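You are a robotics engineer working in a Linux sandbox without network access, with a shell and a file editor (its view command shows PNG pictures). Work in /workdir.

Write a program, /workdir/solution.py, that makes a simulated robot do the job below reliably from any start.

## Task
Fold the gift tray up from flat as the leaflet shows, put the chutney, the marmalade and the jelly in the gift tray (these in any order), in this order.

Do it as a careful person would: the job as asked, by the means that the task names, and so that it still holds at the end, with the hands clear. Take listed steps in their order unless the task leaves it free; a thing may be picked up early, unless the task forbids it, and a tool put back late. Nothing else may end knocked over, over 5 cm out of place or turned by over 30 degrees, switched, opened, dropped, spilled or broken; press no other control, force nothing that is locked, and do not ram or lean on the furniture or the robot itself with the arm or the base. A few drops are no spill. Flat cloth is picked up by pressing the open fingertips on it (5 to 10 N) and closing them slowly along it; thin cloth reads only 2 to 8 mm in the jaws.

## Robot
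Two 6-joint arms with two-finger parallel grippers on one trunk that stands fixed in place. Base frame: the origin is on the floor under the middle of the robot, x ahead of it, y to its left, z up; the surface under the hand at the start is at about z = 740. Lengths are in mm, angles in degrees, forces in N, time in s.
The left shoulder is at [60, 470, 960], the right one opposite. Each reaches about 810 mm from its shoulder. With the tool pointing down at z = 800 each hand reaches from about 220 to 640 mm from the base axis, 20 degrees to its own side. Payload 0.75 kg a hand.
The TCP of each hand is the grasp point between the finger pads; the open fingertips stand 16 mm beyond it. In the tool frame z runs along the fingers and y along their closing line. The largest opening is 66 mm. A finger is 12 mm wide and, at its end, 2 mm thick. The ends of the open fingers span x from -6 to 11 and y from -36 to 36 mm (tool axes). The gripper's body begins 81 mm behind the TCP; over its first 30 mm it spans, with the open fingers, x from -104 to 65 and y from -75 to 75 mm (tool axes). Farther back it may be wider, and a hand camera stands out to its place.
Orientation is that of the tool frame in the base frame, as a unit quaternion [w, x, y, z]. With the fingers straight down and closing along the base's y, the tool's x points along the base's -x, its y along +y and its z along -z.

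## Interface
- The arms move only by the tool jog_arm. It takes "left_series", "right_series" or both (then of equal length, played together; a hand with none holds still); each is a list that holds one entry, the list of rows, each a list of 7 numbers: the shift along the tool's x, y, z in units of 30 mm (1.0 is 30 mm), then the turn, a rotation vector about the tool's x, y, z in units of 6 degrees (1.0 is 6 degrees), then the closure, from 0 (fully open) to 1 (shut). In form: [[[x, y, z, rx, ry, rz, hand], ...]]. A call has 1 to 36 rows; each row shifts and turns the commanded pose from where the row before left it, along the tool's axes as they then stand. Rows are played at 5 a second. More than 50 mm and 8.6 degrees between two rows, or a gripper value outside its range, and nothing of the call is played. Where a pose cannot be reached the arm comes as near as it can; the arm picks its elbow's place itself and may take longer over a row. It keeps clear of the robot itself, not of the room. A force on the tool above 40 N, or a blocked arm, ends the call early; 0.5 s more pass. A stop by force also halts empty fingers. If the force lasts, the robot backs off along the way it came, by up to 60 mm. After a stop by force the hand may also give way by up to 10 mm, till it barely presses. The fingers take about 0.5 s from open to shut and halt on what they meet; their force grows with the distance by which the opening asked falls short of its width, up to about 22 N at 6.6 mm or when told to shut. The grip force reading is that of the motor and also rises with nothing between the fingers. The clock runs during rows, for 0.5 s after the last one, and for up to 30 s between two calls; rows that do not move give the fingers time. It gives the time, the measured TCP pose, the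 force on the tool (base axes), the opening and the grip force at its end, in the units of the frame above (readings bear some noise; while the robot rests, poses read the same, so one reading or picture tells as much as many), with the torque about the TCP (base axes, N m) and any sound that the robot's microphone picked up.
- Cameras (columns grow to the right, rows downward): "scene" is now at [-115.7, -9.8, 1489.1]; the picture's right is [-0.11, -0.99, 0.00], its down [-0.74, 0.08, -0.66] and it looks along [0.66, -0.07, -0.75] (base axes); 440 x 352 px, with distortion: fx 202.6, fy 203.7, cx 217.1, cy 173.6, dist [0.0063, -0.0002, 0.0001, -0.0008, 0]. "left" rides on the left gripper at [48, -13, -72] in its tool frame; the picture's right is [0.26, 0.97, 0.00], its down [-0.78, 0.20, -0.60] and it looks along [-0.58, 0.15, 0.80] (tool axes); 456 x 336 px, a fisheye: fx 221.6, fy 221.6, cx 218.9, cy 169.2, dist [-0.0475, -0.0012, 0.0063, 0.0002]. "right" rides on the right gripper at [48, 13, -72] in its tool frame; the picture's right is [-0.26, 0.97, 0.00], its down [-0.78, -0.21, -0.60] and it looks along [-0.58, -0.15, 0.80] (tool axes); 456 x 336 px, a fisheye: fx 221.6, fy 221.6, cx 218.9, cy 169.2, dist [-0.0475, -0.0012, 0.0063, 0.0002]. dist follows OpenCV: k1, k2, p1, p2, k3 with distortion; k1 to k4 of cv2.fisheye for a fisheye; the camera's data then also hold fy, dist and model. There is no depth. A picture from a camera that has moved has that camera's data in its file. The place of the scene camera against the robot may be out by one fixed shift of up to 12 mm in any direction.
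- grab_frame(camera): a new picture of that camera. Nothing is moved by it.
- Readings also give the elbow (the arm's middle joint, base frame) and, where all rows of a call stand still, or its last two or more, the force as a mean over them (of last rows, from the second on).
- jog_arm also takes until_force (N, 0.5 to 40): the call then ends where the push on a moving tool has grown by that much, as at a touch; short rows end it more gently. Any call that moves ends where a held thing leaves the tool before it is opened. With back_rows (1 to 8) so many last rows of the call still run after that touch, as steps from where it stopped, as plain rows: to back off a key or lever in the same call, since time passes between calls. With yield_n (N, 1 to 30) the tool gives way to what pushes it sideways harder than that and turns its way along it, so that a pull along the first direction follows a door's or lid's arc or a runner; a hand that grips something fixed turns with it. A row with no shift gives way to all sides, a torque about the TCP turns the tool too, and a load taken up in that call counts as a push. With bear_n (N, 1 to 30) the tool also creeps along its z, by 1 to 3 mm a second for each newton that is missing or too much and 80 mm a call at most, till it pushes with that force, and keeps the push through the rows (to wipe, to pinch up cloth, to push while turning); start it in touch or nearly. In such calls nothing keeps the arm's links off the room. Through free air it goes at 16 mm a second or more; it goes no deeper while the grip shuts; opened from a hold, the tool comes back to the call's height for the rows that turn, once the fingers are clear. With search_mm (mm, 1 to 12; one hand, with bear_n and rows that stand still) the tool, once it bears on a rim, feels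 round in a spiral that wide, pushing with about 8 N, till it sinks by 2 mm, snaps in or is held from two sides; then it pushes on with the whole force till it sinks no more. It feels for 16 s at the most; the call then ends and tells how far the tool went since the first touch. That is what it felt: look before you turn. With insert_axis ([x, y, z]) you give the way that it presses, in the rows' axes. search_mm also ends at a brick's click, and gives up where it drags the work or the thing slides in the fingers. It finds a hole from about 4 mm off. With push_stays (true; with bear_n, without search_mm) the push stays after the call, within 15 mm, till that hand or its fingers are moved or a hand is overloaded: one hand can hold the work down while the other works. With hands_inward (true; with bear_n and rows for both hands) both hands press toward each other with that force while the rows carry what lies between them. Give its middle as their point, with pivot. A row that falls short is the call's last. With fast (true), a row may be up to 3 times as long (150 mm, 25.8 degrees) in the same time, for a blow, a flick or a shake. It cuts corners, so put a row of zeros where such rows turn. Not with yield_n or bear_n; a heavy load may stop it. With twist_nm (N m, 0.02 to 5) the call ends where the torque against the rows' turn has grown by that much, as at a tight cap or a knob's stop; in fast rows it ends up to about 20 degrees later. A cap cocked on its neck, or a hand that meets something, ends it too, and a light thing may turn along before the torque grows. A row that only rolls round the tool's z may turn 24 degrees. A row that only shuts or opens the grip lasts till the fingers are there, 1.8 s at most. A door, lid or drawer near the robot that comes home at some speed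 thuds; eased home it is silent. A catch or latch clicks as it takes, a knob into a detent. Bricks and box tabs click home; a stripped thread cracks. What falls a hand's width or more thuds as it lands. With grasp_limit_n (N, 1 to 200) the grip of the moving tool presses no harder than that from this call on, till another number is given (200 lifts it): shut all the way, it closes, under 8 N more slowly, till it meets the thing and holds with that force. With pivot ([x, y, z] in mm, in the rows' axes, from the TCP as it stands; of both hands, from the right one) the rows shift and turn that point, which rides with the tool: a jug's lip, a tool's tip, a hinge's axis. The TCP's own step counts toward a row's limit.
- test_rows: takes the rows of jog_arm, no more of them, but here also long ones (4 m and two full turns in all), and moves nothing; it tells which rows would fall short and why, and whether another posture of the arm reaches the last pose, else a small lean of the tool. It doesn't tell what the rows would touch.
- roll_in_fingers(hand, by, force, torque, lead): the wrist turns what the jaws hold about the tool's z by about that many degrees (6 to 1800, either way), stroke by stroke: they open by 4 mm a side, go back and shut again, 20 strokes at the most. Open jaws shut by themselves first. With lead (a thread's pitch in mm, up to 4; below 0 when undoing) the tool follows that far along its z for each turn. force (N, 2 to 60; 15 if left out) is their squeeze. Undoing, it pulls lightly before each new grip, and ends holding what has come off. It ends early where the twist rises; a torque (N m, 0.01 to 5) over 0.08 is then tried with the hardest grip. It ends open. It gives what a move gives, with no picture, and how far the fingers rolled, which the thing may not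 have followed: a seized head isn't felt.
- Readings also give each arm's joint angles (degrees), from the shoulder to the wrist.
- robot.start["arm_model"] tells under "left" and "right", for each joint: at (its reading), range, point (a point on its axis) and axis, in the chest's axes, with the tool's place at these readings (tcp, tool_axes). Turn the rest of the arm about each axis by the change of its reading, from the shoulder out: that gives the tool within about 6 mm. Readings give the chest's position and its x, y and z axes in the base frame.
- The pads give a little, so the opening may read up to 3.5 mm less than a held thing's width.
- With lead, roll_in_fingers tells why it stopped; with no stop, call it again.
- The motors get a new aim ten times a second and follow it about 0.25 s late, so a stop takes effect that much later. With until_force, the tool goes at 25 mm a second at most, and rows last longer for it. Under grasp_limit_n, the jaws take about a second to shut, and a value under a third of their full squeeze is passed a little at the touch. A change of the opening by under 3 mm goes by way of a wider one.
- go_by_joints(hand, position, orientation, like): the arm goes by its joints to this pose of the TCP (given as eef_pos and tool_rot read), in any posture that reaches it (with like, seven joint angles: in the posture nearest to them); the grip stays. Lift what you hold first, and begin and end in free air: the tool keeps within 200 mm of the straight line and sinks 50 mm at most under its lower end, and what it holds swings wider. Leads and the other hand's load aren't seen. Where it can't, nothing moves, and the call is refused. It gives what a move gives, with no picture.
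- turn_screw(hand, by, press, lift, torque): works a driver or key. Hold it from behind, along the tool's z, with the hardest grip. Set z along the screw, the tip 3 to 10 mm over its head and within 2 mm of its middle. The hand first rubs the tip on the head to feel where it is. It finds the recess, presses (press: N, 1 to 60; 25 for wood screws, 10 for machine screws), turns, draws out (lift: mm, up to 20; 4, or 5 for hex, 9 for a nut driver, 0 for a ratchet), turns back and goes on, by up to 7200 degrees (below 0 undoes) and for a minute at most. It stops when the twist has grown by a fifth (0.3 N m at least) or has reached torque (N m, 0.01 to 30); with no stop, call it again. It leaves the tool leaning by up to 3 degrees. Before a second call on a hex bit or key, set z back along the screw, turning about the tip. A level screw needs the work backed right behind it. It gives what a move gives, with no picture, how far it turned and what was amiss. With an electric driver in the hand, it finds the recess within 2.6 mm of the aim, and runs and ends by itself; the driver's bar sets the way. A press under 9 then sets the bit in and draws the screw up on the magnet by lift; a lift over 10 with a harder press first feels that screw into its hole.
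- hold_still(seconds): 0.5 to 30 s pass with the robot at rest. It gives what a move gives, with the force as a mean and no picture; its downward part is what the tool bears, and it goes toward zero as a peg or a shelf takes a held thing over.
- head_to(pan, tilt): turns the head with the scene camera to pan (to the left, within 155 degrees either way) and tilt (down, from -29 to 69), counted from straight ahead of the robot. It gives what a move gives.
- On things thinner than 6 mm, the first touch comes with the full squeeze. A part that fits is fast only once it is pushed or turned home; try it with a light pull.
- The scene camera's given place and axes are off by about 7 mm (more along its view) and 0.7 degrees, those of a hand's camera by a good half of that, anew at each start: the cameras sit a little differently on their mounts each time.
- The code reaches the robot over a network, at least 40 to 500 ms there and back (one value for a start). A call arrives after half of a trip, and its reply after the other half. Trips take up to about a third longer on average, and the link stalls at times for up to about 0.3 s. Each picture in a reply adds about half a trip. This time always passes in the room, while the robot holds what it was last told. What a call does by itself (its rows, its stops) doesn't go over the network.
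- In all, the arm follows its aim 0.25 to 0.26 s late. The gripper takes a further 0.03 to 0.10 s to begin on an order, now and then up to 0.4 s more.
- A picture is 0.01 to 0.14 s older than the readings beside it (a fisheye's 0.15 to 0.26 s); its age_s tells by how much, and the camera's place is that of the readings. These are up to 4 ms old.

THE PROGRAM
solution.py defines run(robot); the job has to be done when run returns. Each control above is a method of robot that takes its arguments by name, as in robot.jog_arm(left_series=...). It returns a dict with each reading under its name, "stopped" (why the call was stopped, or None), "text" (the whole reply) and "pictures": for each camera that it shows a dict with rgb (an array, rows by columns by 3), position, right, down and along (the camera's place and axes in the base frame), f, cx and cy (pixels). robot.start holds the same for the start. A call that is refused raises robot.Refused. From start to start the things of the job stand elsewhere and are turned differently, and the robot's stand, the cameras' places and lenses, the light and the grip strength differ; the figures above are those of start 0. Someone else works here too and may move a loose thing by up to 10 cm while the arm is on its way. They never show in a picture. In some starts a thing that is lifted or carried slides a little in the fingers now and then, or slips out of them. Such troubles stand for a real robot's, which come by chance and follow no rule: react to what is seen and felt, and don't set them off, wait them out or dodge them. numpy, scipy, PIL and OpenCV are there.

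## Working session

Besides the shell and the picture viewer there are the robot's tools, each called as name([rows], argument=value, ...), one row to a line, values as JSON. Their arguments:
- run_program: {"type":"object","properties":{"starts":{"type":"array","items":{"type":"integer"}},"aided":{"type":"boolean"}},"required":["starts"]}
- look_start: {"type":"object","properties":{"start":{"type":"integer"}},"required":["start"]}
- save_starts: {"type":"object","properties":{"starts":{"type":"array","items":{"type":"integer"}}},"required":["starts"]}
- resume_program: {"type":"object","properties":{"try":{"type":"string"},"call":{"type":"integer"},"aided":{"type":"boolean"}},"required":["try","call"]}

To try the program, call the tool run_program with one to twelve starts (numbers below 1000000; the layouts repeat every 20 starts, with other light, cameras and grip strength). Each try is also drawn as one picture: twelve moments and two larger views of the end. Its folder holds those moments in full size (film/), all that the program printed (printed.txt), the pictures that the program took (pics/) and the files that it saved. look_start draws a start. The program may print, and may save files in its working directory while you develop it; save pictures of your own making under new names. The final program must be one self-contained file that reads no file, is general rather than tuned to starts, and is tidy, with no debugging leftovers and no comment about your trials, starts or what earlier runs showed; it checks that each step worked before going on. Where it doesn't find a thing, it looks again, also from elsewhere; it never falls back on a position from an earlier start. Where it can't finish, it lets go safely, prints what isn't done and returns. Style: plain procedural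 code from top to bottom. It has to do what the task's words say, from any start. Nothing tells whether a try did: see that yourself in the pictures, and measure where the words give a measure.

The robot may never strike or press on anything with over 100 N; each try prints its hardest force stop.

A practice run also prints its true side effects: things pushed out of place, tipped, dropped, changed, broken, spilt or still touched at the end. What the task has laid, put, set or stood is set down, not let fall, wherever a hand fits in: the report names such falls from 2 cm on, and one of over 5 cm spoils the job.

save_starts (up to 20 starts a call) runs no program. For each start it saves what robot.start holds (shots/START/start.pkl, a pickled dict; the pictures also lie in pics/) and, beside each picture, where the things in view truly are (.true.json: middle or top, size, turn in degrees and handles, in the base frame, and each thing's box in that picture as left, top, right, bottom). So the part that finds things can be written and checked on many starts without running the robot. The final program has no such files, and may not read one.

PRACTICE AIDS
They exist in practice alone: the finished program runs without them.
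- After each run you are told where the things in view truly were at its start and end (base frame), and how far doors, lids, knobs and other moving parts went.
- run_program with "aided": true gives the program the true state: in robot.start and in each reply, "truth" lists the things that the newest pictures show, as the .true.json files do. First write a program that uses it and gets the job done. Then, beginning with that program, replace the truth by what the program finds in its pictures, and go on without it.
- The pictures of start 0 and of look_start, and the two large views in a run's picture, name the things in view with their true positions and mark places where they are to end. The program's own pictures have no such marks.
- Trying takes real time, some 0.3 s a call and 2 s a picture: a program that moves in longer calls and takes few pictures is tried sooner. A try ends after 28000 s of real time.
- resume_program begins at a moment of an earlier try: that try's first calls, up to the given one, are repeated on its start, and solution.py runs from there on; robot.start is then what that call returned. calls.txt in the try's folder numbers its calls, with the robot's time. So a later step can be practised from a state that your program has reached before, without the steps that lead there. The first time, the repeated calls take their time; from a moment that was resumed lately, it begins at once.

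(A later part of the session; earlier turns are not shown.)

run_program(starts=[300,302,303,305,307,308,310,311,313,314,316,319])

```text
start 300: the program ran to its end; ended at 911 s after 326 calls; force stops 0; side effects: none; picture: runs/070_start300/film.png
truly, at the start (base frame, mm): gift tray middle [491.0, -93.0, 741.0], turned 85.0 degrees; chutney middle [351.0, 295.0, 771.0], turned 95.0 degrees; gift tray inside top [487.0, -92.0, 743.0], turned 85.0 degrees; marmalade middle [350.0, -330.0, 771.0], turned 153.0 degrees; jelly middle [350.0, -498.0, 771.0], turned 42.0 degrees; gift tray right back ear middle [422.0, 56.0, 741.0], turned to -0.0 degrees (shut 90.0, open 0.0); gift tray back wall middle [409.0, -86.0, 741.0], turned to -0.0 degrees (shut 90.0, open 0.0); gift tray left inner wall middle [475.0, -287.0, 741.0], turned to -0.0 degrees (shut 90.0, open 0.0); gift tray right outer wall middle [502.0, 50.0, 741.0], turned to 0.0 degrees (shut 90.0, open 0.0); gift tray left wall top middle [477.0, -262.0, 741.0], turned to -0.0 degrees (shut 90.0, open 0.0); gift tray right wall top middle [504.0, 76.0, 741.0], turned to -0.0 degrees (shut 90.0, open 0.0); gift tray left back ear middle [399.0, -229.0, 741.0], turned to 0.0 degrees (shut 90.0, open 0.0); gift tray left outer wall middle [479.0, -236.0, 741.0], turned to 0.0 degrees (shut 90.0, open 0.0); gift tray right inner wall middle [506.0, 101.0, 741.0], turned to -0.0 degrees (shut 90.0, open 0.0); gift tray left front ear middle [560.0, -242.0, 741.0], turned to -0.0 degrees (shut 90.0, open 0.0); gift tray right front ear middle [582.0, 43.0, 741.0], turned to 0.0 degrees (shut 90.0, open 0.0)
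truly, at the end (base frame, mm): gift tray middle [415.0, -2.0, 741.0], turned 86.0 degrees; chutney middle [428.0, 67.0, 774.0], turned 79.0 degrees; gift tray inside top [411.0, -1.0, 743.0], turned 86.0 degrees; marmalade middle [420.0, -7.0, 774.0], turned -149.0 degrees; jelly middle [413.0, -69.0, 774.0], turned 98.0 degrees; gift tray left wall top middle [406.0, -119.0, 786.0], turned to 90.6 degrees (shut 90.0, open 0.0); gift tray right wall top middle [424.0, 116.0, 786.0], turned to 92.0 degrees (shut 90.0, open 0.0); gift tray left outer wall middle [406.0, -122.0, 764.0], turned to 89.3 degrees (shut 90.0, open 0.0); gift tray right outer wall middle [424.0, 119.0, 764.0], turned to 89.3 degrees (shut 90.0, open 0.0); gift tray left inner wall middle [406.0, -115.0, 764.0], turned to 88.5 degrees (shut 90.0, open 0.0); gift tray right inner wall middle [424.0, 112.0, 764.0], turned to 87.1 degrees (shut 90.0, open 0.0); gift tray right front ear middle [458.0, 113.0, 764.0], turned to 89.5 degrees (shut 90.0, open 0.0)
truly, parts that move: gift tray right back ear turns from 90 (shut) to 0 (open) degrees: -0 at the start, -77.1 to 164.9 on the way, 89.5 at the end; gift tray back wall turns from 90 (shut) to 0 (open) degrees: -0 at the start, -0 to 160.5 on the way, 90.1 at the end; gift tray left inner wall turns from 90 (shut) to 0 (open) degrees: -0 at the start, -0 to 108.3 on the way, 88.5 at the end; gift tray right outer wall turns from 90 (shut) to 0 (open) degrees: 0 at the start, 0 to 90.4 on the way, 89.3 at the end; gift tray left wall top turns from 90 (shut) to 0 (open) degrees: -0 at the start, -0.1 to 99.3 on the way, 90.6 at the end; gift tray right wall top turns from 90 (shut) to 0 (open) degrees: -0 at the start, -0.2 to 98.4 on the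 way, 92 at the end; gift tray left back ear turns from 90 (shut) to 0 (open) degrees: 0 at the start, -77.1 to 164.6 on the way, 89.5 at the end; gift tray left outer wall turns from 90 (shut) to 0 (open) degrees: 0 at the start, 0 to 90.5 on the way, 89.3 at the end
loosen the right end: not done yet
The tray is folded and holds the three jars.

start 302: the program ran to its end; ended at 756 s after 335 calls; force stops 0; side effects: none; picture: runs/070_start302/film.png
truly, at the start (base frame, mm): gift tray middle [406.0, 103.0, 741.0], turned -109.0 degrees; chutney middle [321.0, 324.0, 771.0], turned -19.0 degrees; gift tray inside top [410.0, 102.0, 743.0], turned -109.0 degrees; marmalade middle [570.0, 15.0, 771.0], turned 26.0 degrees; jelly middle [348.0, -236.0, 771.0], turned -138.0 degrees; gift tray right inner wall middle [342.0, -81.0, 741.0], turned to -0.0 degrees (shut 90.0, open 0.0); gift tray right wall top middle [351.0, -57.0, 741.0], turned to -0.0 degrees (shut 90.0, open 0.0); gift tray right outer wall middle [359.0, -33.0, 741.0], turned to 0.0 degrees (shut 90.0, open 0.0); gift tray right back ear middle [435.0, -58.0, 741.0], turned to -0.0 degrees (shut 90.0, open 0.0); gift tray right front ear middle [283.0, -6.0, 741.0], turned to 0.0 degrees (shut 90.0, open 0.0); gift tray left inner wall middle [470.0, 287.0, 741.0], turned to -0.0 degrees (shut 90.0, open 0.0); gift tray left wall top middle [461.0, 263.0, 741.0], turned to -0.0 degrees (shut 90.0, open 0.0); gift tray left front ear middle [377.0, 264.0, 741.0], turned to -0.0 degrees (shut 90.0, open 0.0); gift tray left outer wall middle [453.0, 239.0, 741.0], turned to 0.0 degrees (shut 90.0, open 0.0); gift tray left back ear middle [529.0, 212.0, 741.0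], turned to 0.0 degrees (shut 90.0, open 0.0); gift tray back wall middle [483.0, 76.0, 741.0], turned to -0.0 degrees (shut 90.0, open 0.0)
truly, at the end (base frame, mm): gift tray middle [380.0, 8.0, 741.0], turned -96.0 degrees; chutney middle [391.0, 75.0, 774.0], turned -54.0 degrees; gift tray inside top [384.0, 7.0, 743.0], turned -96.0 degrees; marmalade middle [384.0, 10.0, 774.0], turned -33.0 degrees; jelly middle [376.0, -59.0, 774.0], turned -121.0 degrees; gift tray left wall top middle [392.0, 125.0, 786.0], turned to 91.3 degrees (shut 90.0, open 0.0); gift tray left outer wall middle [393.0, 128.0, 764.0], turned to 89.3 degrees (shut 90.0, open 0.0); gift tray left inner wall middle [392.0, 121.0, 764.0], turned to 87.8 degrees (shut 90.0, open 0.0); gift tray right wall top middle [368.0, -110.0, 786.0], turned to 91.7 degrees (shut 90.0, open 0.0); gift tray left back ear middle [427.0, 121.0, 764.0], turned to 89.5 degrees (shut 90.0, open 0.0); gift tray right outer wall middle [368.0, -113.0, 764.0], turned to 89.3 degrees (shut 90.0, open 0.0); gift tray right inner wall middle [369.0, -106.0, 764.0], turned to 87.4 degrees (shut 90.0, open 0.0); gift tray right back ear middle [403.0, -113.0, 764.0], turned to 89.5 degrees (shut 90.0, open 0.0)
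truly, parts that move: gift tray right inner wall turns from 90 (shut) to 0 (open) degrees: -0 at the start, -0 to 103.2 on the way, 87.4 at the end; gift tray right wall top turns from 90 (shut) to 0 (open) degrees: -0 at the start, -0.2 to 98.6 on the way, 91.7 at the end; gift tray right outer wall turns from 90 (shut) to 0 (open) degrees: 0 at the start, 0 to 90.3 on the way, 89.3 at the end; gift tray right back ear turns from 90 (shut) to 0 (open) degrees: -0 at the start, -75 to 168.9 on the way, 89.5 at the end; gift tray right front ear turns from 90 (shut) to 0 (open) degrees: 0 at the start, -77.1 to 168.2 on the way, 89.5 at the end; gift tray left inner wall turns from 90 (shut) to 0 (open) degrees: -0 at the start, -0 to 108.4 on the way, 87.8 at the end; gift tray left wall top turns from 90 (shut) to 0 (open) degrees: -0 at the start, -0 to 98 on the way, 91.3 at the end; gift tray left front ear turns from 90 (shut) to 0 (open) degrees: -0 at the start, -77.1 to 169.5 on the way, 89.5 at the end
The tray is folded and holds the three jars.

start 303: the program ran to its end; ended at 785 s after 328 calls; force stops 0; side effects: none; picture: runs/070_start303/film.png
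truly, at the start (base frame, mm): gift tray middle [407.0, -40.0, 741.0], turned 117.0 degrees; chutney middle [294.0, 260.0, 771.0], turned 179.0 degrees; gift tray inside top [403.0, -41.0, 743.0], turned 117.0 degrees; marmalade middle [399.0, -308.0, 771.0], turned -144.0 degrees; jelly middle [621.0, -388.0, 771.0], turned 175.0 degrees; gift tray left back ear middle [400.0, -203.0, 741.0], turned to 0.0 degrees (shut 90.0, open 0.0); gift tray left inner wall middle [495.0, -213.0, 741.0], turned to -0.0 degrees (shut 90.0, open 0.0); gift tray left wall top middle [483.0, -191.0, 741.0], turned to -0.0 degrees (shut 90.0, open 0.0); gift tray left outer wall middle [472.0, -168.0, 741.0], turned to 0.0 degrees (shut 90.0, open 0.0); gift tray right outer wall middle [342.0, 88.0, 741.0], turned to 0.0 degrees (shut 90.0, open 0.0); gift tray right wall top middle [330.0, 112.0, 741.0], turned to -0.0 degrees (shut 90.0, open 0.0); gift tray right inner wall middle [319.0, 134.0, 741.0], turned to -0.0 degrees (shut 90.0, open 0.0); gift tray right front ear middle [414.0, 124.0, 741.0], turned to 0.0 degrees (shut 90.0, open 0.0); gift tray right back ear middle [271.0, 52.0, 741.0], turned to -0.0 degrees (shut 90.0, open 0.0); gift tray left front ear middle [543.0, -131.0, 741.0], turned to -0.0 degrees (shut 90.0, open 0.0); gift tray front wall middle [480.0, -3.0, 741.0], turned to -0.0 degrees (shut 90.0, open 0.0)
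truly, at the end (base frame, mm): gift tray middle [387.0, -1.0, 741.0], turned 97.0 degrees; chutney middle [385.0, 69.0, 774.0], turned 169.0 degrees; gift tray inside top [383.0, -1.0, 743.0], turned 97.0 degrees; marmalade middle [381.0, 0.0, 774.0], turned -119.0 degrees; jelly middle [392.0, -67.0, 774.0], turned -127.0 degrees; gift tray right wall top middle [373.0, 116.0, 786.0], turned to 90.4 degrees (shut 90.0, open 0.0); gift tray right outer wall middle [372.0, 119.0, 764.0], turned to 89.3 degrees (shut 90.0, open 0.0); gift tray right back ear middle [339.0, 112.0, 763.0], turned to 89.5 degrees (shut 90.0, open 0.0); gift tray right inner wall middle [373.0, 112.0, 764.0], turned to 88.7 degrees (shut 90.0, open 0.0); gift tray left wall top middle [401.0, -118.0, 786.0], turned to 90.1 degrees (shut 90.0, open 0.0); gift tray left outer wall middle [401.0, -121.0, 764.0], turned to 89.3 degrees (shut 90.0, open 0.0); gift tray left inner wall middle [400.0, -114.0, 764.0], turned to 88.9 degrees (shut 90.0, open 0.0); gift tray left front ear middle [436.0, -113.0, 764.0], turned to 89.5 degrees (shut 90.0, open 0.0)
truly, parts that move: gift tray left back ear turns from 90 (shut) to 0 (open) degrees: 0 at the start, -76.2 to 163.3 on the way, 89.5 at the end; gift tray left inner wall turns from 90 (shut) to 0 (open) degrees: -0 at the start, -0 to 101.8 on the way, 88.9 at the end; gift tray left wall top turns from 90 (shut) to 0 (open) degrees: -0 at the start, -0.1 to 98.4 on the way, 90.1 at the end; gift tray left outer wall turns from 90 (shut) to 0 (open) degrees: 0 at the start, 0 to 89.6 on the way, 89.3 at the end; gift tray right outer wall turns from 90 (shut) to 0 (open) degrees: 0 at the start, -0.1 to 90 on the way, 89.3 at the end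; gift tray right wall top turns from 90 (shut) to 0 (open) degrees: -0 at the start, -0 to 98.5 on the way, 90.4 at the end; gift tray right inner wall turns from 90 (shut) to 0 (open) degrees: -0 at the start, -0 to 110.7 on the way, 88.7 at the end; gift tray right front ear turns from 90 (shut) to 0 (open) degrees: 0 at the start, -73 to 172 on the way, 89.5 at the end
The tray is folded and holds the three jars.

start 305: the program ran to its end; ended at 967 s after 397 calls; force stops 1, the hardest at 40 N; side effects: none; picture: runs/070_start305/film.png
truly, at the start (base frame, mm): gift tray middle [503.0, 22.0, 741.0], turned -79.0 degrees; chutney middle [574.0, 400.0, 771.0], turned 115.0 degrees; gift tray inside top [507.0, 23.0, 743.0], turned -79.0 degrees; marmalade middle [320.0, 33.0, 771.0], turned 25.0 degrees; jelly middle [353.0, -216.0, 771.0], turned -105.0 degrees; gift tray left front ear middle [396.0, 146.0, 741.0], turned to -0.0 degrees (shut 90.0, open 0.0); gift tray left inner wall middle [464.0, 213.0, 741.0], turned to -0.0 degrees (shut 90.0, open 0.0); gift tray left wall top middle [469.0, 188.0, 741.0], turned to -0.0 degrees (shut 90.0, open 0.0); gift tray left outer wall middle [475.0, 162.0, 741.0], turned to 0.0 degrees (shut 90.0, open 0.0); gift tray left back ear middle [553.0, 178.0, 741.0], turned to 0.0 degrees (shut 90.0, open 0.0); gift tray front wall middle [423.0, 6.0, 741.0], turned to -0.0 degrees (shut 90.0, open 0.0); gift tray right front ear middle [452.0, -134.0, 741.0], turned to 0.0 degrees (shut 90.0, open 0.0); gift tray right outer wall middle [531.0, -119.0, 741.0], turned to 0.0 degrees (shut 90.0, open 0.0); gift tray back wall middle [583.0, 38.0, 741.0], turned to -0.0 degrees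 (shut 90.0, open 0.0); gift tray right wall top middle [536.0, -144.0, 741.0], turned to -0.0 degrees (shut 90.0, open 0.0); gift tray right inner wall middle [541.0, -169.0, 741.0], turned to -0.0 degrees (shut 90.0, open 0.0)
truly, at the end (base frame, mm): gift tray middle [410.0, 9.0, 741.0], turned -87.0 degrees; chutney middle [393.0, 80.0, 774.0], turned 73.0 degrees; gift tray inside top [414.0, 9.0, 743.0], turned -87.0 degrees; marmalade middle [414.0, 13.0, 774.0], turned 59.0 degrees; jelly middle [418.0, -57.0, 774.0], turned -95.0 degrees; gift tray left wall top middle [404.0, 126.0, 786.0], turned to 92.2 degrees (shut 90.0, open 0.0); gift tray left front ear middle [370.0, 124.0, 763.0], turned to 89.5 degrees (shut 90.0, open 0.0); gift tray left outer wall middle [404.0, 130.0, 764.0], turned to 89.3 degrees (shut 90.0, open 0.0); gift tray left inner wall middle [404.0, 122.0, 764.0], turned to 86.9 degrees (shut 90.0, open 0.0); gift tray right wall top middle [416.0, -109.0, 786.0], turned to 89.7 degrees (shut 90.0, open 0.0); gift tray left back ear middle [439.0, 128.0, 764.0], turned to 89.5 degrees (shut 90.0, open 0.0); gift tray right outer wall middle [416.0, -112.0, 764.0], turned to 89.3 degrees (shut 90.0, open 0.0); gift tray right inner wall middle [415.0, -105.0, 764.0], turned to 89.4 degrees (shut 90.0, open 0.0); gift tray right back ear middle [450.0, -107.0, 764.0], turned to 89.5 degrees (shut 90.0, open 0.0)
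truly, parts that move: gift tray left front ear turns from 90 (shut) to 0 (open) degrees: -0 at the start, -78.7 to 172 on the way, 89.5 at the end; gift tray left inner wall turns from 90 (shut) to 0 (open) degrees: -0 at the start, -0 to 108.4 on the way, 86.9 at the end; gift tray left wall top turns from 90 (shut) to 0 (open) degrees: -0 at the start, -0 to 98.5 on the way, 92.2 at the end; gift tray left outer wall turns from 90 (shut) to 0 (open) degrees: 0 at the start, 0 to 90.4 on the way, 89.3 at the end; gift tray left back ear turns from 90 (shut) to 0 (open) degrees: 0 at the start, -77 to 172 on the way, 89.5 at the end; gift tray front wall turns from 90 (shut) to 0 (open) degrees: -0 at the start, -0 to 160.9 on the way, 88.6 at the end; gift tray right front ear turns from 90 (shut) to 0 (open) degrees: 0 at the start, -78.7 to 171.6 on the way, 89.5 at the end; gift tray right outer wall turns from 90 (shut) to 0 (open) degrees: 0 at the start, 0 to 90.4 on the way, 89.3 at the end
raise the far wall: stopped in row 29 (right hand): the force on the tool passed its limit at 40 N (the readings are from after the stop); the commanded pose is now the measured one
raise the far wall: not done yet
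The tray is folded and holds the three jars.

start 307: the program ran to its end; ended at 836 s after 316 calls; force stops 0; side effects: none; picture: runs/070_start307/film.png
truly, at the start (base frame, mm): gift tray middle [373.0, -82.0, 741.0], turned -86.0 degrees; chutney middle [445.0, 259.0, 771.0], turned -23.0 degrees; gift tray inside top [377.0, -81.0, 743.0], turned -86.0 degrees; marmalade middle [546.0, -201.0, 771.0], turned 76.0 degrees; jelly middle [421.0, -435.0, 771.0], turned 110.0 degrees; gift tray left front ear middle [284.0, 56.0, 741.0], turned to -0.0 degrees (shut 90.0, open 0.0); gift tray left outer wall middle [364.0, 62.0, 741.0], turned to 0.0 degrees (shut 90.0, open 0.0); gift tray left wall top middle [362.0, 87.0, 741.0], turned to -0.0 degrees (shut 90.0, open 0.0); gift tray left inner wall middle [361.0, 113.0, 741.0], turned to -0.0 degrees (shut 90.0, open 0.0); gift tray front wall middle [291.0, -87.0, 741.0], turned to -0.0 degrees (shut 90.0, open 0.0); gift tray right front ear middle [301.0, -229.0, 741.0], turned to 0.0 degrees (shut 90.0, open 0.0); gift tray right wall top middle [383.0, -251.0, 741.0], turned to -0.0 degrees (shut 90.0, open 0.0); gift tray right outer wall middle [381.0, -225.0, 741.0], turned to 0.0 degrees (shut 90.0, open 0.0); gift tray right inner wall middle [385.0, -276.0, 741.0], turned to -0.0 degrees (shut 90.0, open 0.0); gift tray left back ear middle [444.0, 66.0, 741.0], turned to 0.0 degrees (shut 90.0, open 0.0); gift tray right back ear middle [462.0, -219.0, 741.0], turned to -0.0 degrees (shut 90.0, open 0.0)
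truly, at the end (base frame, mm): gift tray middle [386.0, -3.0, 741.0], turned -93.0 degrees; chutney middle [387.0, 65.0, 774.0], turned -43.0 degrees; gift tray inside top [390.0, -3.0, 743.0], turned -93.0 degrees; marmalade middle [392.0, -2.0, 774.0], turned 104.0 degrees; jelly middle [386.0, -70.0, 774.0], turned 157.0 degrees; gift tray right wall top middle [380.0, -120.0, 787.0], turned to 88.7 degrees (shut 90.0, open 0.0); gift tray right outer wall middle [380.0, -123.0, 764.0], turned to 89.3 degrees (shut 90.0, open 0.0); gift tray left wall top middle [391.0, 115.0, 786.0], turned to 92.0 degrees (shut 90.0, open 0.0); gift tray left front ear middle [358.0, 117.0, 763.0], turned to 89.5 degrees (shut 90.0, open 0.0); gift tray right inner wall middle [380.0, -116.0, 765.0], turned to 90.4 degrees (shut 90.0, open 0.0); gift tray left outer wall middle [392.0, 118.0, 764.0], turned to 89.3 degrees (shut 90.0, open 0.0); gift tray left inner wall middle [391.0, 111.0, 764.0], turned to 87.1 degrees (shut 90.0, open 0.0); gift tray left back ear middle [425.0, 113.0, 763.0], turned to 89.5 degrees (shut 90.0, open 0.0)
truly, parts that move: gift tray left front ear turns from 90 (shut) to 0 (open) degrees: -0 at the start, -76 to 167.1 on the way, 89.5 at the end; gift tray left outer wall turns from 90 (shut) to 0 (open) degrees: 0 at the start, -0.1 to 90.5 on the way, 89.3 at the end; gift tray left wall top turns from 90 (shut) to 0 (open) degrees: -0 at the start, -0.2 to 98.8 on the way, 92 at the end; gift tray left inner wall turns from 90 (shut) to 0 (open) degrees: -0 at the start, -0 to 110.4 on the way, 87.1 at the end; gift tray front wall turns from 90 (shut) to 0 (open) degrees: -0 at the start, -0 to 160.2 on the way, 89.2 at the end; gift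 tray right front ear turns from 90 (shut) to 0 (open) degrees: 0 at the start, -76 to 165 on the way, 89.5 at the end; gift tray right wall top turns from 90 (shut) to 0 (open) degrees: -0 at the start, -0.1 to 99.3 on the way, 88.7 at the end; gift tray right outer wall turns from 90 (shut) to 0 (open) degrees: 0 at the start, 0 to 90.4 on the way, 89.3 at the end
The tray is folded and holds the three jars.

start 308: the program ran to its end; ended at 1148 s after 440 calls; force stops 1, the hardest at 40 N; side effects: none; picture: runs/070_start308/film.png
truly, at the start (base frame, mm): gift tray middle [487.0, -43.0, 741.0], turned 97.0 degrees; chutney middle [372.0, 349.0, 771.0], turned 8.0 degrees; gift tray inside top [483.0, -44.0, 743.0], turned 97.0 degrees; marmalade middle [537.0, -311.0, 771.0], turned 26.0 degrees; jelly middle [322.0, -186.0, 771.0], turned -89.0 degrees; gift tray right back ear middle [390.0, 89.0, 741.0], turned to -0.0 degrees (shut 90.0, open 0.0); gift tray right outer wall middle [469.0, 99.0, 741.0], turned to 0.0 degrees (shut 90.0, open 0.0); gift tray right wall top middle [466.0, 125.0, 741.0], turned to -0.0 degrees (shut 90.0, open 0.0); gift tray left back ear middle [425.0, -195.0, 741.0], turned to 0.0 degrees (shut 90.0, open 0.0); gift tray right inner wall middle [463.0, 150.0, 741.0], turned to -0.0 degrees (shut 90.0, open 0.0); gift tray back wall middle [406.0, -53.0, 741.0], turned to -0.0 degrees (shut 90.0, open 0.0); gift tray left outer wall middle [505.0, -186.0, 741.0], turned to 0.0 degrees (shut 90.0, open 0.0); gift tray left wall top middle [508.0, -212.0, 741.0], turned to -0.0 degrees (shut 90.0, open 0.0); gift tray left inner wall middle [511.0, -237.0, 741.0], turned to -0.0 degrees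 (shut 90.0, open 0.0); gift tray right front ear middle [549.0, 108.0, 741.0], turned to 0.0 degrees (shut 90.0, open 0.0); gift tray left front ear middle [584.0, -175.0, 741.0], turned to -0.0 degrees (shut 90.0, open 0.0)
truly, at the end (base frame, mm): gift tray middle [382.0, -15.0, 741.0], turned 88.0 degrees; chutney middle [372.0, 349.0, 771.0], turned 8.0 degrees; gift tray inside top [378.0, -15.0, 743.0], turned 88.0 degrees; marmalade middle [537.0, -311.0, 771.0], turned 26.0 degrees; jelly middle [349.0, -328.0, 771.0], turned -109.0 degrees; gift tray right wall top middle [387.0, 133.0, 780.0], turned to 36.5 degrees (shut 90.0, open 0.0); gift tray right inner wall middle [386.0, 113.0, 791.0], turned to 71.3 degrees (shut 90.0, open 0.0); gift tray right outer wall middle [387.0, 120.0, 759.0], turned to 51.8 degrees (shut 90.0, open 0.0); gift tray right front ear middle [422.0, 102.0, 766.0], turned to 87.0 degrees (shut 90.0, open 0.0); gift tray front wall middle [444.0, -17.0, 764.0], turned to 82.7 degrees (shut 90.0, open 0.0); gift tray back wall middle [321.0, -13.0, 764.0], turned to 82.7 degrees (shut 90.0, open 0.0); gift tray left front ear middle [415.0, -133.0, 766.0], turned to 90.6 degrees (shut 90.0, open 0.0); gift tray left back ear middle [342.0, -135.0, 766.0], turned to 82.1 degrees (shut 90.0, open 0.0); gift tray left inner wall middle [377.0, -210.0, 743.0], turned to -0.0 degrees (shut 90.0, open 0.0); gift tray left outer wall middle [378.0, -159.0, 742.0], turned to 1.0 degrees (shut 90.0, open 0.0); gift tray left wall top middle [377.0, -184.0, 742.0], turned to -0.1 degrees (shut 90.0, open 0.0)
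truly, parts that move: gift tray right back ear turns from 90 (shut) to 0 (open) degrees: -0 at the start, -77.4 to 170.6 on the way, 86.9 at the end; gift tray right outer wall turns from 90 (shut) to 0 (open) degrees: 0 at the start, -0.1 to 90.6 on the way, 51.8 at the end; gift tray right wall top turns from 90 (shut) to 0 (open) degrees: -0 at the start, -0 to 77.2 on the way, 36.5 at the end; gift tray left back ear turns from 90 (shut) to 0 (open) degrees: 0 at the start, -77.4 to 158.7 on the way, 82.1 at the end; gift tray right inner wall turns from 90 (shut) to 0 (open) degrees: -0 at the start, -0 to 120.2 on the way, 71.3 at the end; gift tray back wall turns from 90 (shut) to 0 (open) degrees: -0 at the start, -0 to 160.6 on the way, 82.7 at the end; gift tray left outer wall turns from 90 (shut) to 0 (open) degrees: 0 at the start, 0 to 2.6 on the way, 1 at the end; gift tray left wall top turns from 90 (shut) to 0 (open) degrees: -0 at the start, -0.1 to -0 on the way, -0.1 at the end
loosen the far wall: not done yet
raise the near wall: stopped in row 17 (right hand): the force on the tool passed its limit at 40 N (the readings are from after the stop); the commanded pose is now the measured one
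roll the left end in: not done yet
roll the left end in: not done yet
roll the left end in: not done yet
roll the left end in: not done yet
roll the left end in: not done yet
roll the left end in: not done yet
Stopped: could not roll the left end in. Not done: folding the tray, putting the chutney in, putting the marmalade in, putting the jelly in.

start 310: the program ran to its end; ended at 1133 s after 473 calls; force stops 0; side effects: none; picture: runs/070_start310/film.png
truly, at the start (base frame, mm): gift tray middle [427.0, -18.0, 741.0], turned -121.0 degrees; chutney middle [395.0, 347.0, 771.0], turned 119.0 degrees; gift tray inside top [431.0, -20.0, 743.0], turned -121.0 degrees; marmalade middle [583.0, -239.0, 771.0], turned 40.0 degrees; jelly middle [357.0, -342.0, 771.0], turned 119.0 degrees; gift tray right back ear middle [421.0, -181.0, 741.0], turned to -0.0 degrees (shut 90.0, open 0.0); gift tray right inner wall middle [326.0, -184.0, 741.0], turned to -0.0 degrees (shut 90.0, open 0.0); gift tray right wall top middle [339.0, -162.0, 741.0], turned to -0.0 degrees (shut 90.0, open 0.0); gift tray right outer wall middle [353.0, -140.0, 741.0], turned to 0.0 degrees (shut 90.0, open 0.0); gift tray front wall middle [358.0, 25.0, 741.0], turned to -0.0 degrees (shut 90.0, open 0.0); gift tray left front ear middle [434.0, 146.0, 741.0], turned to -0.0 degrees (shut 90.0, open 0.0); gift tray back wall middle [497.0, -60.0, 741.0], turned to -0.0 degrees (shut 90.0, open 0.0); gift tray right front ear middle [284.0, -98.0, 741.0], turned to 0.0 degrees (shut 90.0, open 0.0); gift tray left outer wall middle [502.0, 105.0, 741.0], turned to 0.0 degrees (shut 90.0, open 0.0); gift tray left wall top middle [516.0, 127.0, 741.0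], turned to -0.0 degrees (shut 90.0, open 0.0); gift tray left inner wall middle [529.0, 149.0, 741.0], turned to -0.0 degrees (shut 90.0, open 0.0)
truly, at the end (base frame, mm): gift tray middle [379.0, -10.0, 741.0], turned -92.0 degrees; chutney middle [395.0, 347.0, 771.0], turned 119.0 degrees; gift tray inside top [383.0, -10.0, 743.0], turned -92.0 degrees; marmalade middle [535.0, -288.0, 771.0], turned 33.0 degrees; jelly middle [357.0, -342.0, 771.0], turned 119.0 degrees; gift tray left wall top middle [384.0, 139.0, 781.0], turned to 27.1 degrees (shut 90.0, open 0.0); gift tray left inner wall middle [383.0, 120.0, 794.0], turned to 73.4 degrees (shut 90.0, open 0.0); gift tray left outer wall middle [383.0, 124.0, 759.0], turned to 52.1 degrees (shut 90.0, open 0.0); gift tray left front ear middle [347.0, 110.0, 765.0], turned to 86.9 degrees (shut 90.0, open 0.0); gift tray left back ear middle [421.0, 107.0, 768.0], turned to 87.4 degrees (shut 90.0, open 0.0); gift tray front wall middle [318.0, -8.0, 764.0], turned to 85.4 degrees (shut 90.0, open 0.0); gift tray back wall middle [442.0, -12.0, 764.0], turned to 78.3 degrees (shut 90.0, open 0.0); gift tray right back ear middle [413.0, -130.0, 768.0], turned to 88.2 degrees (shut 90.0, open 0.0); gift tray right front ear middle [339.0, -129.0, 765.0], turned to 84.3 degrees (shut 90.0, open 0.0); gift tray right inner wall middle [372.0, -205.0, 742.0], turned to 0.1 degrees (shut 90.0, open 0.0); gift tray right wall top middle [373.0, -179.0, 742.0], turned to 0.3 degrees (shut 90.0, open 0.0)
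truly, parts that move: gift tray right back ear turns from 90 (shut) to 0 (open) degrees: -0 at the start, -1.2 to 172 on the way, 88.2 at the end; gift tray right inner wall turns from 90 (shut) to 0 (open) degrees: -0 at the start, -0 to 0.1 on the way, 0.1 at the end; gift tray right wall top turns from 90 (shut) to 0 (open) degrees: -0 at the start, -0 to 0.3 on the way, 0.3 at the end; gift tray right outer wall turns from 90 (shut) to 0 (open) degrees: 0 at the start, 0 to 3.4 on the way, 0.3 at the end; gift tray front wall turns from 90 (shut) to 0 (open) degrees: -0 at the start, -0 to 160.5 on the way, 85.4 at the end; gift tray left front ear turns from 90 (shut) to 0 (open) degrees: -0 at the start, -77.3 to 167.2 on the way, 86.9 at the end; gift tray back wall turns from 90 (shut) to 0 (open) degrees: -0 at the start, -0 to 134.5 on the way, 78.3 at the end; gift tray right front ear turns from 90 (shut) to 0 (open) degrees: 0 at the start, -77.3 to 164.2 on the way, 84.3 at the end
roll the left end in: not done yet
roll the left end in: not done yet
roll the left end in: not done yet
roll the left end in: not done yet
roll the left end in: not done yet
roll the left end in: not done yet
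Stopped: could not roll the left end in. Not done: folding the tray, putting the chutney in, putting the marmalade in, putting the jelly in.

start 311: the program ran to its end; ended at 824 s after 304 calls; force stops 0; side effects: none; picture: runs/070_start311/film.png
truly, at the start (base frame, mm): gift tray middle [455.0, 53.0, 741.0], turned -81.0 degrees; chutney middle [309.0, 114.0, 771.0], turned 47.0 degrees; gift tray inside top [459.0, 53.0, 743.0], turned -81.0 degrees; marmalade middle [392.0, -318.0, 771.0], turned 77.0 degrees; jelly middle [393.0, -455.0, 771.0], turned -56.0 degrees; gift tray front wall middle [375.0, 40.0, 741.0], turned to -0.0 degrees (shut 90.0, open 0.0); gift tray right front ear middle [398.0, -101.0, 741.0], turned to 0.0 degrees (shut 90.0, open 0.0); gift tray right inner wall middle [486.0, -140.0, 741.0], turned to -0.0 degrees (shut 90.0, open 0.0); gift tray right wall top middle [482.0, -115.0, 741.0], turned to -0.0 degrees (shut 90.0, open 0.0); gift tray left front ear middle [354.0, 181.0, 741.0], turned to -0.0 degrees (shut 90.0, open 0.0); gift tray right outer wall middle [478.0, -89.0, 741.0], turned to 0.0 degrees (shut 90.0, open 0.0); gift tray left outer wall middle [433.0, 194.0, 741.0], turned to 0.0 degrees (shut 90.0, open 0.0); gift tray left wall top middle [429.0, 220.0, 741.0], turned to -0.0 degrees (shut 90.0, open 0.0); gift tray right back ear middle [557.0, -76.0, 741.0], turned to -0.0 degrees (shut 90.0, open 0.0); gift tray left inner wall middle [425.0, 245.0, 741.0], turned to -0.0 degrees (shut 90.0, open 0.0); gift tray back wall middle [536.0, 65.0, 741.0], turned to -0.0 degrees (shut 90.0, open 0.0)
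truly, at the end (base frame, mm): gift tray middle [393.0, -1.0, 741.0], turned -90.0 degrees; chutney middle [393.0, 64.0, 774.0], turned 37.0 degrees; gift tray inside top [397.0, -1.0, 743.0], turned -90.0 degrees; marmalade middle [399.0, 0.0, 774.0], turned 109.0 degrees; jelly middle [399.0, -67.0, 774.0], turned -6.0 degrees; gift tray right wall top middle [392.0, -119.0, 786.0], turned to 92.3 degrees (shut 90.0, open 0.0); gift tray left wall top middle [394.0, 117.0, 787.0], turned to 89.0 degrees (shut 90.0, open 0.0); gift tray right outer wall middle [392.0, -122.0, 764.0], turned to 89.3 degrees (shut 90.0, open 0.0); gift tray right inner wall middle [393.0, -115.0, 764.0], turned to 86.8 degrees (shut 90.0, open 0.0); gift tray left outer wall middle [394.0, 120.0, 764.0], turned to 89.3 degrees (shut 90.0, open 0.0); gift tray right back ear middle [427.0, -119.0, 764.0], turned to 89.5 degrees (shut 90.0, open 0.0); gift tray left inner wall middle [394.0, 113.0, 764.0], turned to 90.1 degrees (shut 90.0, open 0.0); gift tray left back ear middle [428.0, 116.0, 764.0], turned to 89.5 degrees (shut 90.0, open 0.0)
truly, parts that move: gift tray front wall turns from 90 (shut) to 0 (open) degrees: -0 at the start, -0 to 160.6 on the way, 90 at the end; gift tray right front ear turns from 90 (shut) to 0 (open) degrees: 0 at the start, -77.6 to 163.4 on the way, 89.5 at the end; gift tray right inner wall turns from 90 (shut) to 0 (open) degrees: -0 at the start, -0 to 108 on the way, 86.8 at the end; gift tray right wall top turns from 90 (shut) to 0 (open) degrees: -0 at the start, -0 to 99.2 on the way, 92.3 at the end; gift tray left front ear turns from 90 (shut) to 0 (open) degrees: -0 at the start, -77.6 to 172 on the way, 89.5 at the end; gift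 tray right outer wall turns from 90 (shut) to 0 (open) degrees: 0 at the start, -0.1 to 90.4 on the way, 89.3 at the end; gift tray left outer wall turns from 90 (shut) to 0 (open) degrees: 0 at the start, 0 to 90.3 on the way, 89.3 at the end; gift tray left wall top turns from 90 (shut) to 0 (open) degrees: -0 at the start, -0 to 97.9 on the way, 89 at the end
The tray is folded and holds the three jars.

start 313: the program ran to its end; ended at 745 s after 305 calls; force stops 0; side effects: none; picture: runs/070_start313/film.png
truly, at the start (base frame, mm): gift tray middle [512.0, -22.0, 741.0], turned -95.0 degrees; chutney middle [324.0, 114.0, 771.0], turned 35.0 degrees; gift tray inside top [516.0, -23.0, 743.0], turned -95.0 degrees; marmalade middle [544.0, -394.0, 771.0], turned -107.0 degrees; jelly middle [394.0, -358.0, 771.0], turned 80.0 degrees; gift tray front wall middle [431.0, -16.0, 741.0], turned to -0.0 degrees (shut 90.0, open 0.0); gift tray left front ear middle [443.0, 126.0, 741.0], turned to -0.0 degrees (shut 90.0, open 0.0); gift tray right front ear middle [421.0, -159.0, 741.0], turned to 0.0 degrees (shut 90.0, open 0.0); gift tray right inner wall middle [497.0, -217.0, 741.0], turned to -0.0 degrees (shut 90.0, open 0.0); gift tray right wall top middle [499.0, -191.0, 741.0], turned to -0.0 degrees (shut 90.0, open 0.0); gift tray left outer wall middle [523.0, 121.0, 741.0], turned to 0.0 degrees (shut 90.0, open 0.0); gift tray right outer wall middle [501.0, -165.0, 741.0], turned to 0.0 degrees (shut 90.0, open 0.0); gift tray left wall top middle [526.0, 146.0, 741.0], turned to -0.0 degrees (shut 90.0, open 0.0); gift tray left inner wall middle [528.0, 172.0, 741.0], turned to -0.0 degrees (shut 90.0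, open 0.0); gift tray back wall middle [593.0, -29.0, 741.0], turned to -0.0 degrees (shut 90.0, open 0.0); gift tray right back ear middle [581.0, -171.0, 741.0], turned to -0.0 degrees (shut 90.0, open 0.0)
truly, at the end (base frame, mm): gift tray middle [414.0, 0.0, 741.0], turned -91.0 degrees; chutney middle [415.0, 68.0, 774.0], turned 47.0 degrees; gift tray inside top [418.0, 0.0, 743.0], turned -91.0 degrees; marmalade middle [410.0, -65.0, 774.0], turned -68.0 degrees; jelly middle [416.0, 1.0, 774.0], turned 113.0 degrees; gift tray left wall top middle [417.0, 118.0, 786.0], turned to 90.5 degrees (shut 90.0, open 0.0); gift tray left front ear middle [383.0, 119.0, 763.0], turned to 89.5 degrees (shut 90.0, open 0.0); gift tray right wall top middle [410.0, -118.0, 786.0], turned to 91.4 degrees (shut 90.0, open 0.0); gift tray left outer wall middle [417.0, 121.0, 764.0], turned to 89.3 degrees (shut 90.0, open 0.0); gift tray left inner wall middle [416.0, 114.0, 764.0], turned to 88.6 degrees (shut 90.0, open 0.0); gift tray right outer wall middle [410.0, -121.0, 764.0], turned to 89.3 degrees (shut 90.0, open 0.0); gift tray right inner wall middle [411.0, -114.0, 764.0], turned to 87.7 degrees (shut 90.0, open 0.0); gift tray left back ear middle [451.0, 117.0, 764.0], turned to 89.5 degrees (shut 90.0, open 0.0); gift tray right back ear middle [445.0, -118.0, 764.0], turned to 89.5 degrees (shut 90.0, open 0.0)
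truly, parts that move: gift tray front wall turns from 90 (shut) to 0 (open) degrees: -0 at the start, -0 to 160.4 on the way, 89 at the end; gift tray left front ear turns from 90 (shut) to 0 (open) degrees: -0 at the start, -76.7 to 172 on the way, 89.5 at the end; gift tray right front ear turns from 90 (shut) to 0 (open) degrees: 0 at the start, -76.7 to 160.4 on the way, 89.5 at the end; gift tray right inner wall turns from 90 (shut) to 0 (open) degrees: -0 at the start, -0 to 108.4 on the way, 87.7 at the end; gift tray right wall top turns from 90 (shut) to 0 (open) degrees: -0 at the start, -0.1 to 99 on the way, 91.4 at the end; gift tray left outer wall turns from 90 (shut) to 0 (open) degrees: 0 at the start, 0 to 90.5 on the way, 89.3 at the end; gift tray right outer wall turns from 90 (shut) to 0 (open) degrees: 0 at the start, 0 to 90.5 on the way, 89.3 at the end; gift tray left wall top turns from 90 (shut) to 0 (open) degrees: -0 at the start, -0 to 98.7 on the way, 90.5 at the end
The tray is folded and holds the three jars.

start 314: the program ran to its end; ended at 929 s after 383 calls; force stops 0; side effects: none; picture: runs/070_start314/film.png
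truly, at the start (base frame, mm): gift tray middle [491.0, -179.0, 741.0], turned -80.0 degrees; chutney middle [434.0, 73.0, 771.0], turned 75.0 degrees; gift tray inside top [495.0, -178.0, 743.0], turned -80.0 degrees; marmalade middle [345.0, -353.0, 771.0], turned 4.0 degrees; jelly middle [288.0, -150.0, 771.0], turned -35.0 degrees; gift tray left front ear middle [388.0, -52.0, 741.0], turned to -0.0 degrees (shut 90.0, open 0.0); gift tray left inner wall middle [458.0, 13.0, 741.0], turned to -0.0 degrees (shut 90.0, open 0.0); gift tray left wall top middle [462.0, -12.0, 741.0], turned to -0.0 degrees (shut 90.0, open 0.0); gift tray left outer wall middle [467.0, -37.0, 741.0], turned to 0.0 degrees (shut 90.0, open 0.0); gift tray right front ear middle [437.0, -333.0, 741.0], turned to 0.0 degrees (shut 90.0, open 0.0); gift tray left back ear middle [546.0, -24.0, 741.0], turned to 0.0 degrees (shut 90.0, open 0.0); gift tray front wall middle [411.0, -193.0, 741.0], turned to -0.0 degrees (shut 90.0, open 0.0); gift tray right outer wall middle [516.0, -320.0, 741.0], turned to 0.0 degrees (shut 90.0, open 0.0); gift tray right wall top middle [520.0, -346.0, 741.0], turned to -0.0 degrees (shut 90.0, open 0.0); gift tray right inner wall middle [524.0, -371.0, 741.0], turned to -0.0 degrees (shut 90.0, open 0.0); gift tray back wall middle [572.0, -165.0, 741.0], turned to -0.0 degrees (shut 90.0, open 0.0)
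truly, at the end (base frame, mm): gift tray middle [393.0, -2.0, 741.0], turned -92.0 degrees; chutney middle [397.0, 68.0, 774.0], turned 71.0 degrees; gift tray inside top [397.0, -2.0, 743.0], turned -92.0 degrees; marmalade middle [389.0, -66.0, 774.0], turned 30.0 degrees; jelly middle [391.0, -3.0, 774.0], turned -23.0 degrees; gift tray left wall top middle [396.0, 115.0, 786.0], turned to 93.2 degrees (shut 90.0, open 0.0); gift tray right wall top middle [390.0, -120.0, 786.0], turned to 91.2 degrees (shut 90.0, open 0.0); gift tray left front ear middle [362.0, 116.0, 763.0], turned to 89.5 degrees (shut 90.0, open 0.0); gift tray left outer wall middle [396.0, 119.0, 764.0], turned to 89.3 degrees (shut 90.0, open 0.0); gift tray right outer wall middle [390.0, -123.0, 764.0], turned to 89.3 degrees (shut 90.0, open 0.0); gift tray left inner wall middle [396.0, 112.0, 764.0], turned to 85.9 degrees (shut 90.0, open 0.0); gift tray right inner wall middle [390.0, -116.0, 764.0], turned to 87.9 degrees (shut 90.0, open 0.0); gift tray right back ear middle [425.0, -121.0, 764.0], turned to 89.5 degrees (shut 90.0, open 0.0)
truly, parts that move: gift tray left front ear turns from 90 (shut) to 0 (open) degrees: -0 at the start, -77.5 to 172 on the way, 89.5 at the end; gift tray left inner wall turns from 90 (shut) to 0 (open) degrees: -0 at the start, -0.1 to 102.4 on the way, 85.9 at the end; gift tray left wall top turns from 90 (shut) to 0 (open) degrees: -0 at the start, -0.1 to 98.7 on the way, 93.2 at the end; gift tray left outer wall turns from 90 (shut) to 0 (open) degrees: 0 at the start, 0 to 90.5 on the way, 89.3 at the end; gift tray right front ear turns from 90 (shut) to 0 (open) degrees: 0 at the start, -77.5 to 164.9 on the way, 89.5 at the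 end; gift tray left back ear turns from 90 (shut) to 0 (open) degrees: 0 at the start, -70.4 to 172 on the way, 89.5 at the end; gift tray front wall turns from 90 (shut) to 0 (open) degrees: -0 at the start, -0 to 160.6 on the way, 88.2 at the end; gift tray right outer wall turns from 90 (shut) to 0 (open) degrees: 0 at the start, 0 to 89.6 on the way, 89.3 at the end
loosen the far wall: the jelly is too far off for this grip
The tray is folded and holds the three jars.

start 316: the program ran to its end; ended at 794 s after 332 calls; force stops 0; side effects: none; picture: runs/070_start316/film.png
truly, at the start (base frame, mm): gift tray middle [479.0, -101.0, 741.0], turned -90.0 degrees; chutney middle [476.0, 433.0, 771.0], turned 82.0 degrees; gift tray inside top [483.0, -101.0, 743.0], turned -90.0 degrees; marmalade middle [663.0, -235.0, 771.0], turned 56.0 degrees; jelly middle [519.0, -345.0, 771.0], turned 169.0 degrees; gift tray right inner wall middle [477.0, -295.0, 741.0], turned to -0.0 degrees (shut 90.0, open 0.0); gift tray right wall top middle [478.0, -270.0, 741.0], turned to -0.0 degrees (shut 90.0, open 0.0); gift tray right outer wall middle [478.0, -244.0, 741.0], turned to 0.0 degrees (shut 90.0, open 0.0); gift tray right front ear middle [397.0, -243.0, 741.0], turned to 0.0 degrees (shut 90.0, open 0.0); gift tray right back ear middle [558.0, -244.0, 741.0], turned to -0.0 degrees (shut 90.0, open 0.0); gift tray left front ear middle [399.0, 43.0, 741.0], turned to -0.0 degrees (shut 90.0, open 0.0); gift tray front wall middle [397.0, -100.0, 741.0], turned to -0.0 degrees (shut 90.0, open 0.0); gift tray back wall middle [560.0, -101.0, 741.0], turned to -0.0 degrees (shut 90.0, open 0.0); gift tray left wall top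 middle [479.0, 69.0, 741.0], turned to -0.0 degrees (shut 90.0, open 0.0); gift tray left outer wall middle [479.0, 43.0, 741.0], turned to 0.0 degrees (shut 90.0, open 0.0); gift tray left inner wall middle [480.0, 94.0, 741.0], turned to -0.0 degrees (shut 90.0, open 0.0)
truly, at the end (base frame, mm): gift tray middle [420.0, 18.0, 741.0], turned -91.0 degrees; chutney middle [421.0, 82.0, 774.0], turned 26.0 degrees; gift tray inside top [424.0, 18.0, 743.0], turned -91.0 degrees; marmalade middle [419.0, 19.0, 774.0], turned 88.0 degrees; jelly middle [419.0, -48.0, 774.0], turned -163.0 degrees; gift tray left wall top middle [422.0, 136.0, 786.0], turned to 90.2 degrees (shut 90.0, open 0.0); gift tray left front ear middle [388.0, 136.0, 763.0], turned to 89.5 degrees (shut 90.0, open 0.0); gift tray left outer wall middle [422.0, 139.0, 764.0], turned to 89.3 degrees (shut 90.0, open 0.0); gift tray left inner wall middle [422.0, 132.0, 764.0], turned to 88.9 degrees (shut 90.0, open 0.0); gift tray right wall top middle [418.0, -99.0, 787.0], turned to 88.5 degrees (shut 90.0, open 0.0); gift tray left back ear middle [457.0, 135.0, 764.0], turned to 89.5 degrees (shut 90.0, open 0.0); gift tray right outer wall middle [418.0, -103.0, 764.0], turned to 89.3 degrees (shut 90.0, open 0.0); gift tray right inner wall middle [418.0, -96.0, 765.0], turned to 90.6 degrees (shut 90.0, open 0.0); gift tray right back ear middle [453.0, -100.0, 764.0], turned to 89.5 degrees (shut 90.0, open 0.0)
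truly, parts that move: gift tray right inner wall turns from 90 (shut) to 0 (open) degrees: -0 at the start, -0 to 110.3 on the way, 90.6 at the end; gift tray right wall top turns from 90 (shut) to 0 (open) degrees: -0 at the start, -0.1 to 98.9 on the way, 88.5 at the end; gift tray right outer wall turns from 90 (shut) to 0 (open) degrees: 0 at the start, 0 to 90.1 on the way, 89.3 at the end; gift tray right front ear turns from 90 (shut) to 0 (open) degrees: 0 at the start, -75.9 to 162.9 on the way, 89.5 at the end; gift tray right back ear turns from 90 (shut) to 0 (open) degrees: -0 at the start, -73.4 to 170.1 on the way, 89.5 at the end; gift tray left front ear turns from 90 (shut) to 0 (open) degrees: -0 at the start, -75.9 to 170.1 on the way, 89.5 at the end; gift tray front wall turns from 90 (shut) to 0 (open) degrees: -0 at the start, -0.1 to 160.2 on the way, 89.1 at the end; gift tray back wall turns from 90 (shut) to 0 (open) degrees: -0 at the start, -0 to 159.4 on the way, 86.6 at the end
loosen the far wall: the marmalade is too far off for this grip
The tray is folded and holds the three jars.

start 319: the program ran to its end; ended at 772 s after 277 calls; force stops 0; side effects: none; picture: runs/070_start319/film.png
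truly, at the start (base frame, mm): gift tray middle [422.0, 58.0, 741.0], turned -107.0 degrees; chutney middle [592.0, 334.0, 771.0], turned 44.0 degrees; gift tray inside top [426.0, 57.0, 743.0], turned -107.0 degrees; marmalade middle [359.0, -388.0, 771.0], turned -114.0 degrees; jelly middle [522.0, -304.0, 771.0], turned 49.0 degrees; gift tray front wall middle [344.0, 81.0, 741.0], turned to -0.0 degrees (shut 90.0, open 0.0); gift tray left front ear middle [387.0, 218.0, 741.0], turned to -0.0 degrees (shut 90.0, open 0.0); gift tray right inner wall middle [365.0, -129.0, 741.0], turned to -0.0 degrees (shut 90.0, open 0.0); gift tray right wall top middle [372.0, -104.0, 741.0], turned to -0.0 degrees (shut 90.0, open 0.0); gift tray left outer wall middle [464.0, 195.0, 741.0], turned to 0.0 degrees (shut 90.0, open 0.0); gift tray right outer wall middle [380.0, -80.0, 741.0], turned to 0.0 degrees (shut 90.0, open 0.0); gift tray right front ear middle [303.0, -56.0, 741.0], turned to 0.0 degrees (shut 90.0, open 0.0); gift tray left wall top middle [471.0, 220.0, 741.0], turned to -0.0 degrees (shut 90.0, open 0.0); gift tray back wall middle [500.0, 34.0, 741.0], turned to -0.0 degrees (shut 90.0, open 0.0); gift tray left inner wall middle [479.0, 244.0, 741.0], turned to -0.0 degrees (shut 90.0, open 0.0); gift tray right back ear middle [457.0, -102.0, 741.0], turned to -0.0 degrees (shut 90.0, open 0.0)
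truly, at the end (base frame, mm): gift tray middle [401.0, 11.0, 741.0], turned -95.0 degrees; chutney middle [409.0, 78.0, 774.0], turned -6.0 degrees; gift tray inside top [405.0, 10.0, 743.0], turned -95.0 degrees; marmalade middle [395.0, -57.0, 774.0], turned -81.0 degrees; jelly middle [404.0, 10.0, 774.0], turned 82.0 degrees; gift tray left wall top middle [412.0, 128.0, 787.0], turned to 88.9 degrees (shut 90.0, open 0.0); gift tray left front ear middle [378.0, 131.0, 764.0], turned to 89.5 degrees (shut 90.0, open 0.0); gift tray left outer wall middle [412.0, 131.0, 764.0], turned to 89.3 degrees (shut 90.0, open 0.0); gift tray right wall top middle [391.0, -107.0, 786.0], turned to 89.1 degrees (shut 90.0, open 0.0); gift tray left inner wall middle [412.0, 124.0, 764.0], turned to 90.2 degrees (shut 90.0, open 0.0); gift tray right outer wall middle [390.0, -110.0, 764.0], turned to 89.3 degrees (shut 90.0, open 0.0); gift tray left back ear middle [447.0, 125.0, 764.0], turned to 89.5 degrees (shut 90.0, open 0.0); gift tray right inner wall middle [391.0, -103.0, 764.0], turned to 90.0 degrees (shut 90.0, open 0.0); gift tray right back ear middle [426.0, -110.0, 764.0], turned to 89.5 degrees (shut 90.0, open 0.0)
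truly, parts that move: gift tray front wall turns from 90 (shut) to 0 (open) degrees: -0 at the start, -0 to 160.8 on the way, 87.8 at the end; gift tray left front ear turns from 90 (shut) to 0 (open) degrees: -0 at the start, -78.1 to 172 on the way, 89.5 at the end; gift tray right inner wall turns from 90 (shut) to 0 (open) degrees: -0 at the start, -0 to 109 on the way, 90 at the end; gift tray right wall top turns from 90 (shut) to 0 (open) degrees: -0 at the start, -0.6 to 98.5 on the way, 89.1 at the end; gift tray left outer wall turns from 90 (shut) to 0 (open) degrees: 0 at the start, 0 to 90.3 on the way, 89.3 at the end; gift tray right outer wall turns from 90 (shut) to 0 (open) degrees: 0 at the start, -0.1 to 89.8 on the way, 89.3 at the end; gift tray right front ear turns from 90 (shut) to 0 (open) degrees: 0 at the start, -78.1 to 167.3 on the way, 89.5 at the end; gift tray left wall top turns from 90 (shut) to 0 (open) degrees: -0 at the start, -0 to 98.2 on the way, 88.9 at the end
The tray is folded and holds the three jars.
```

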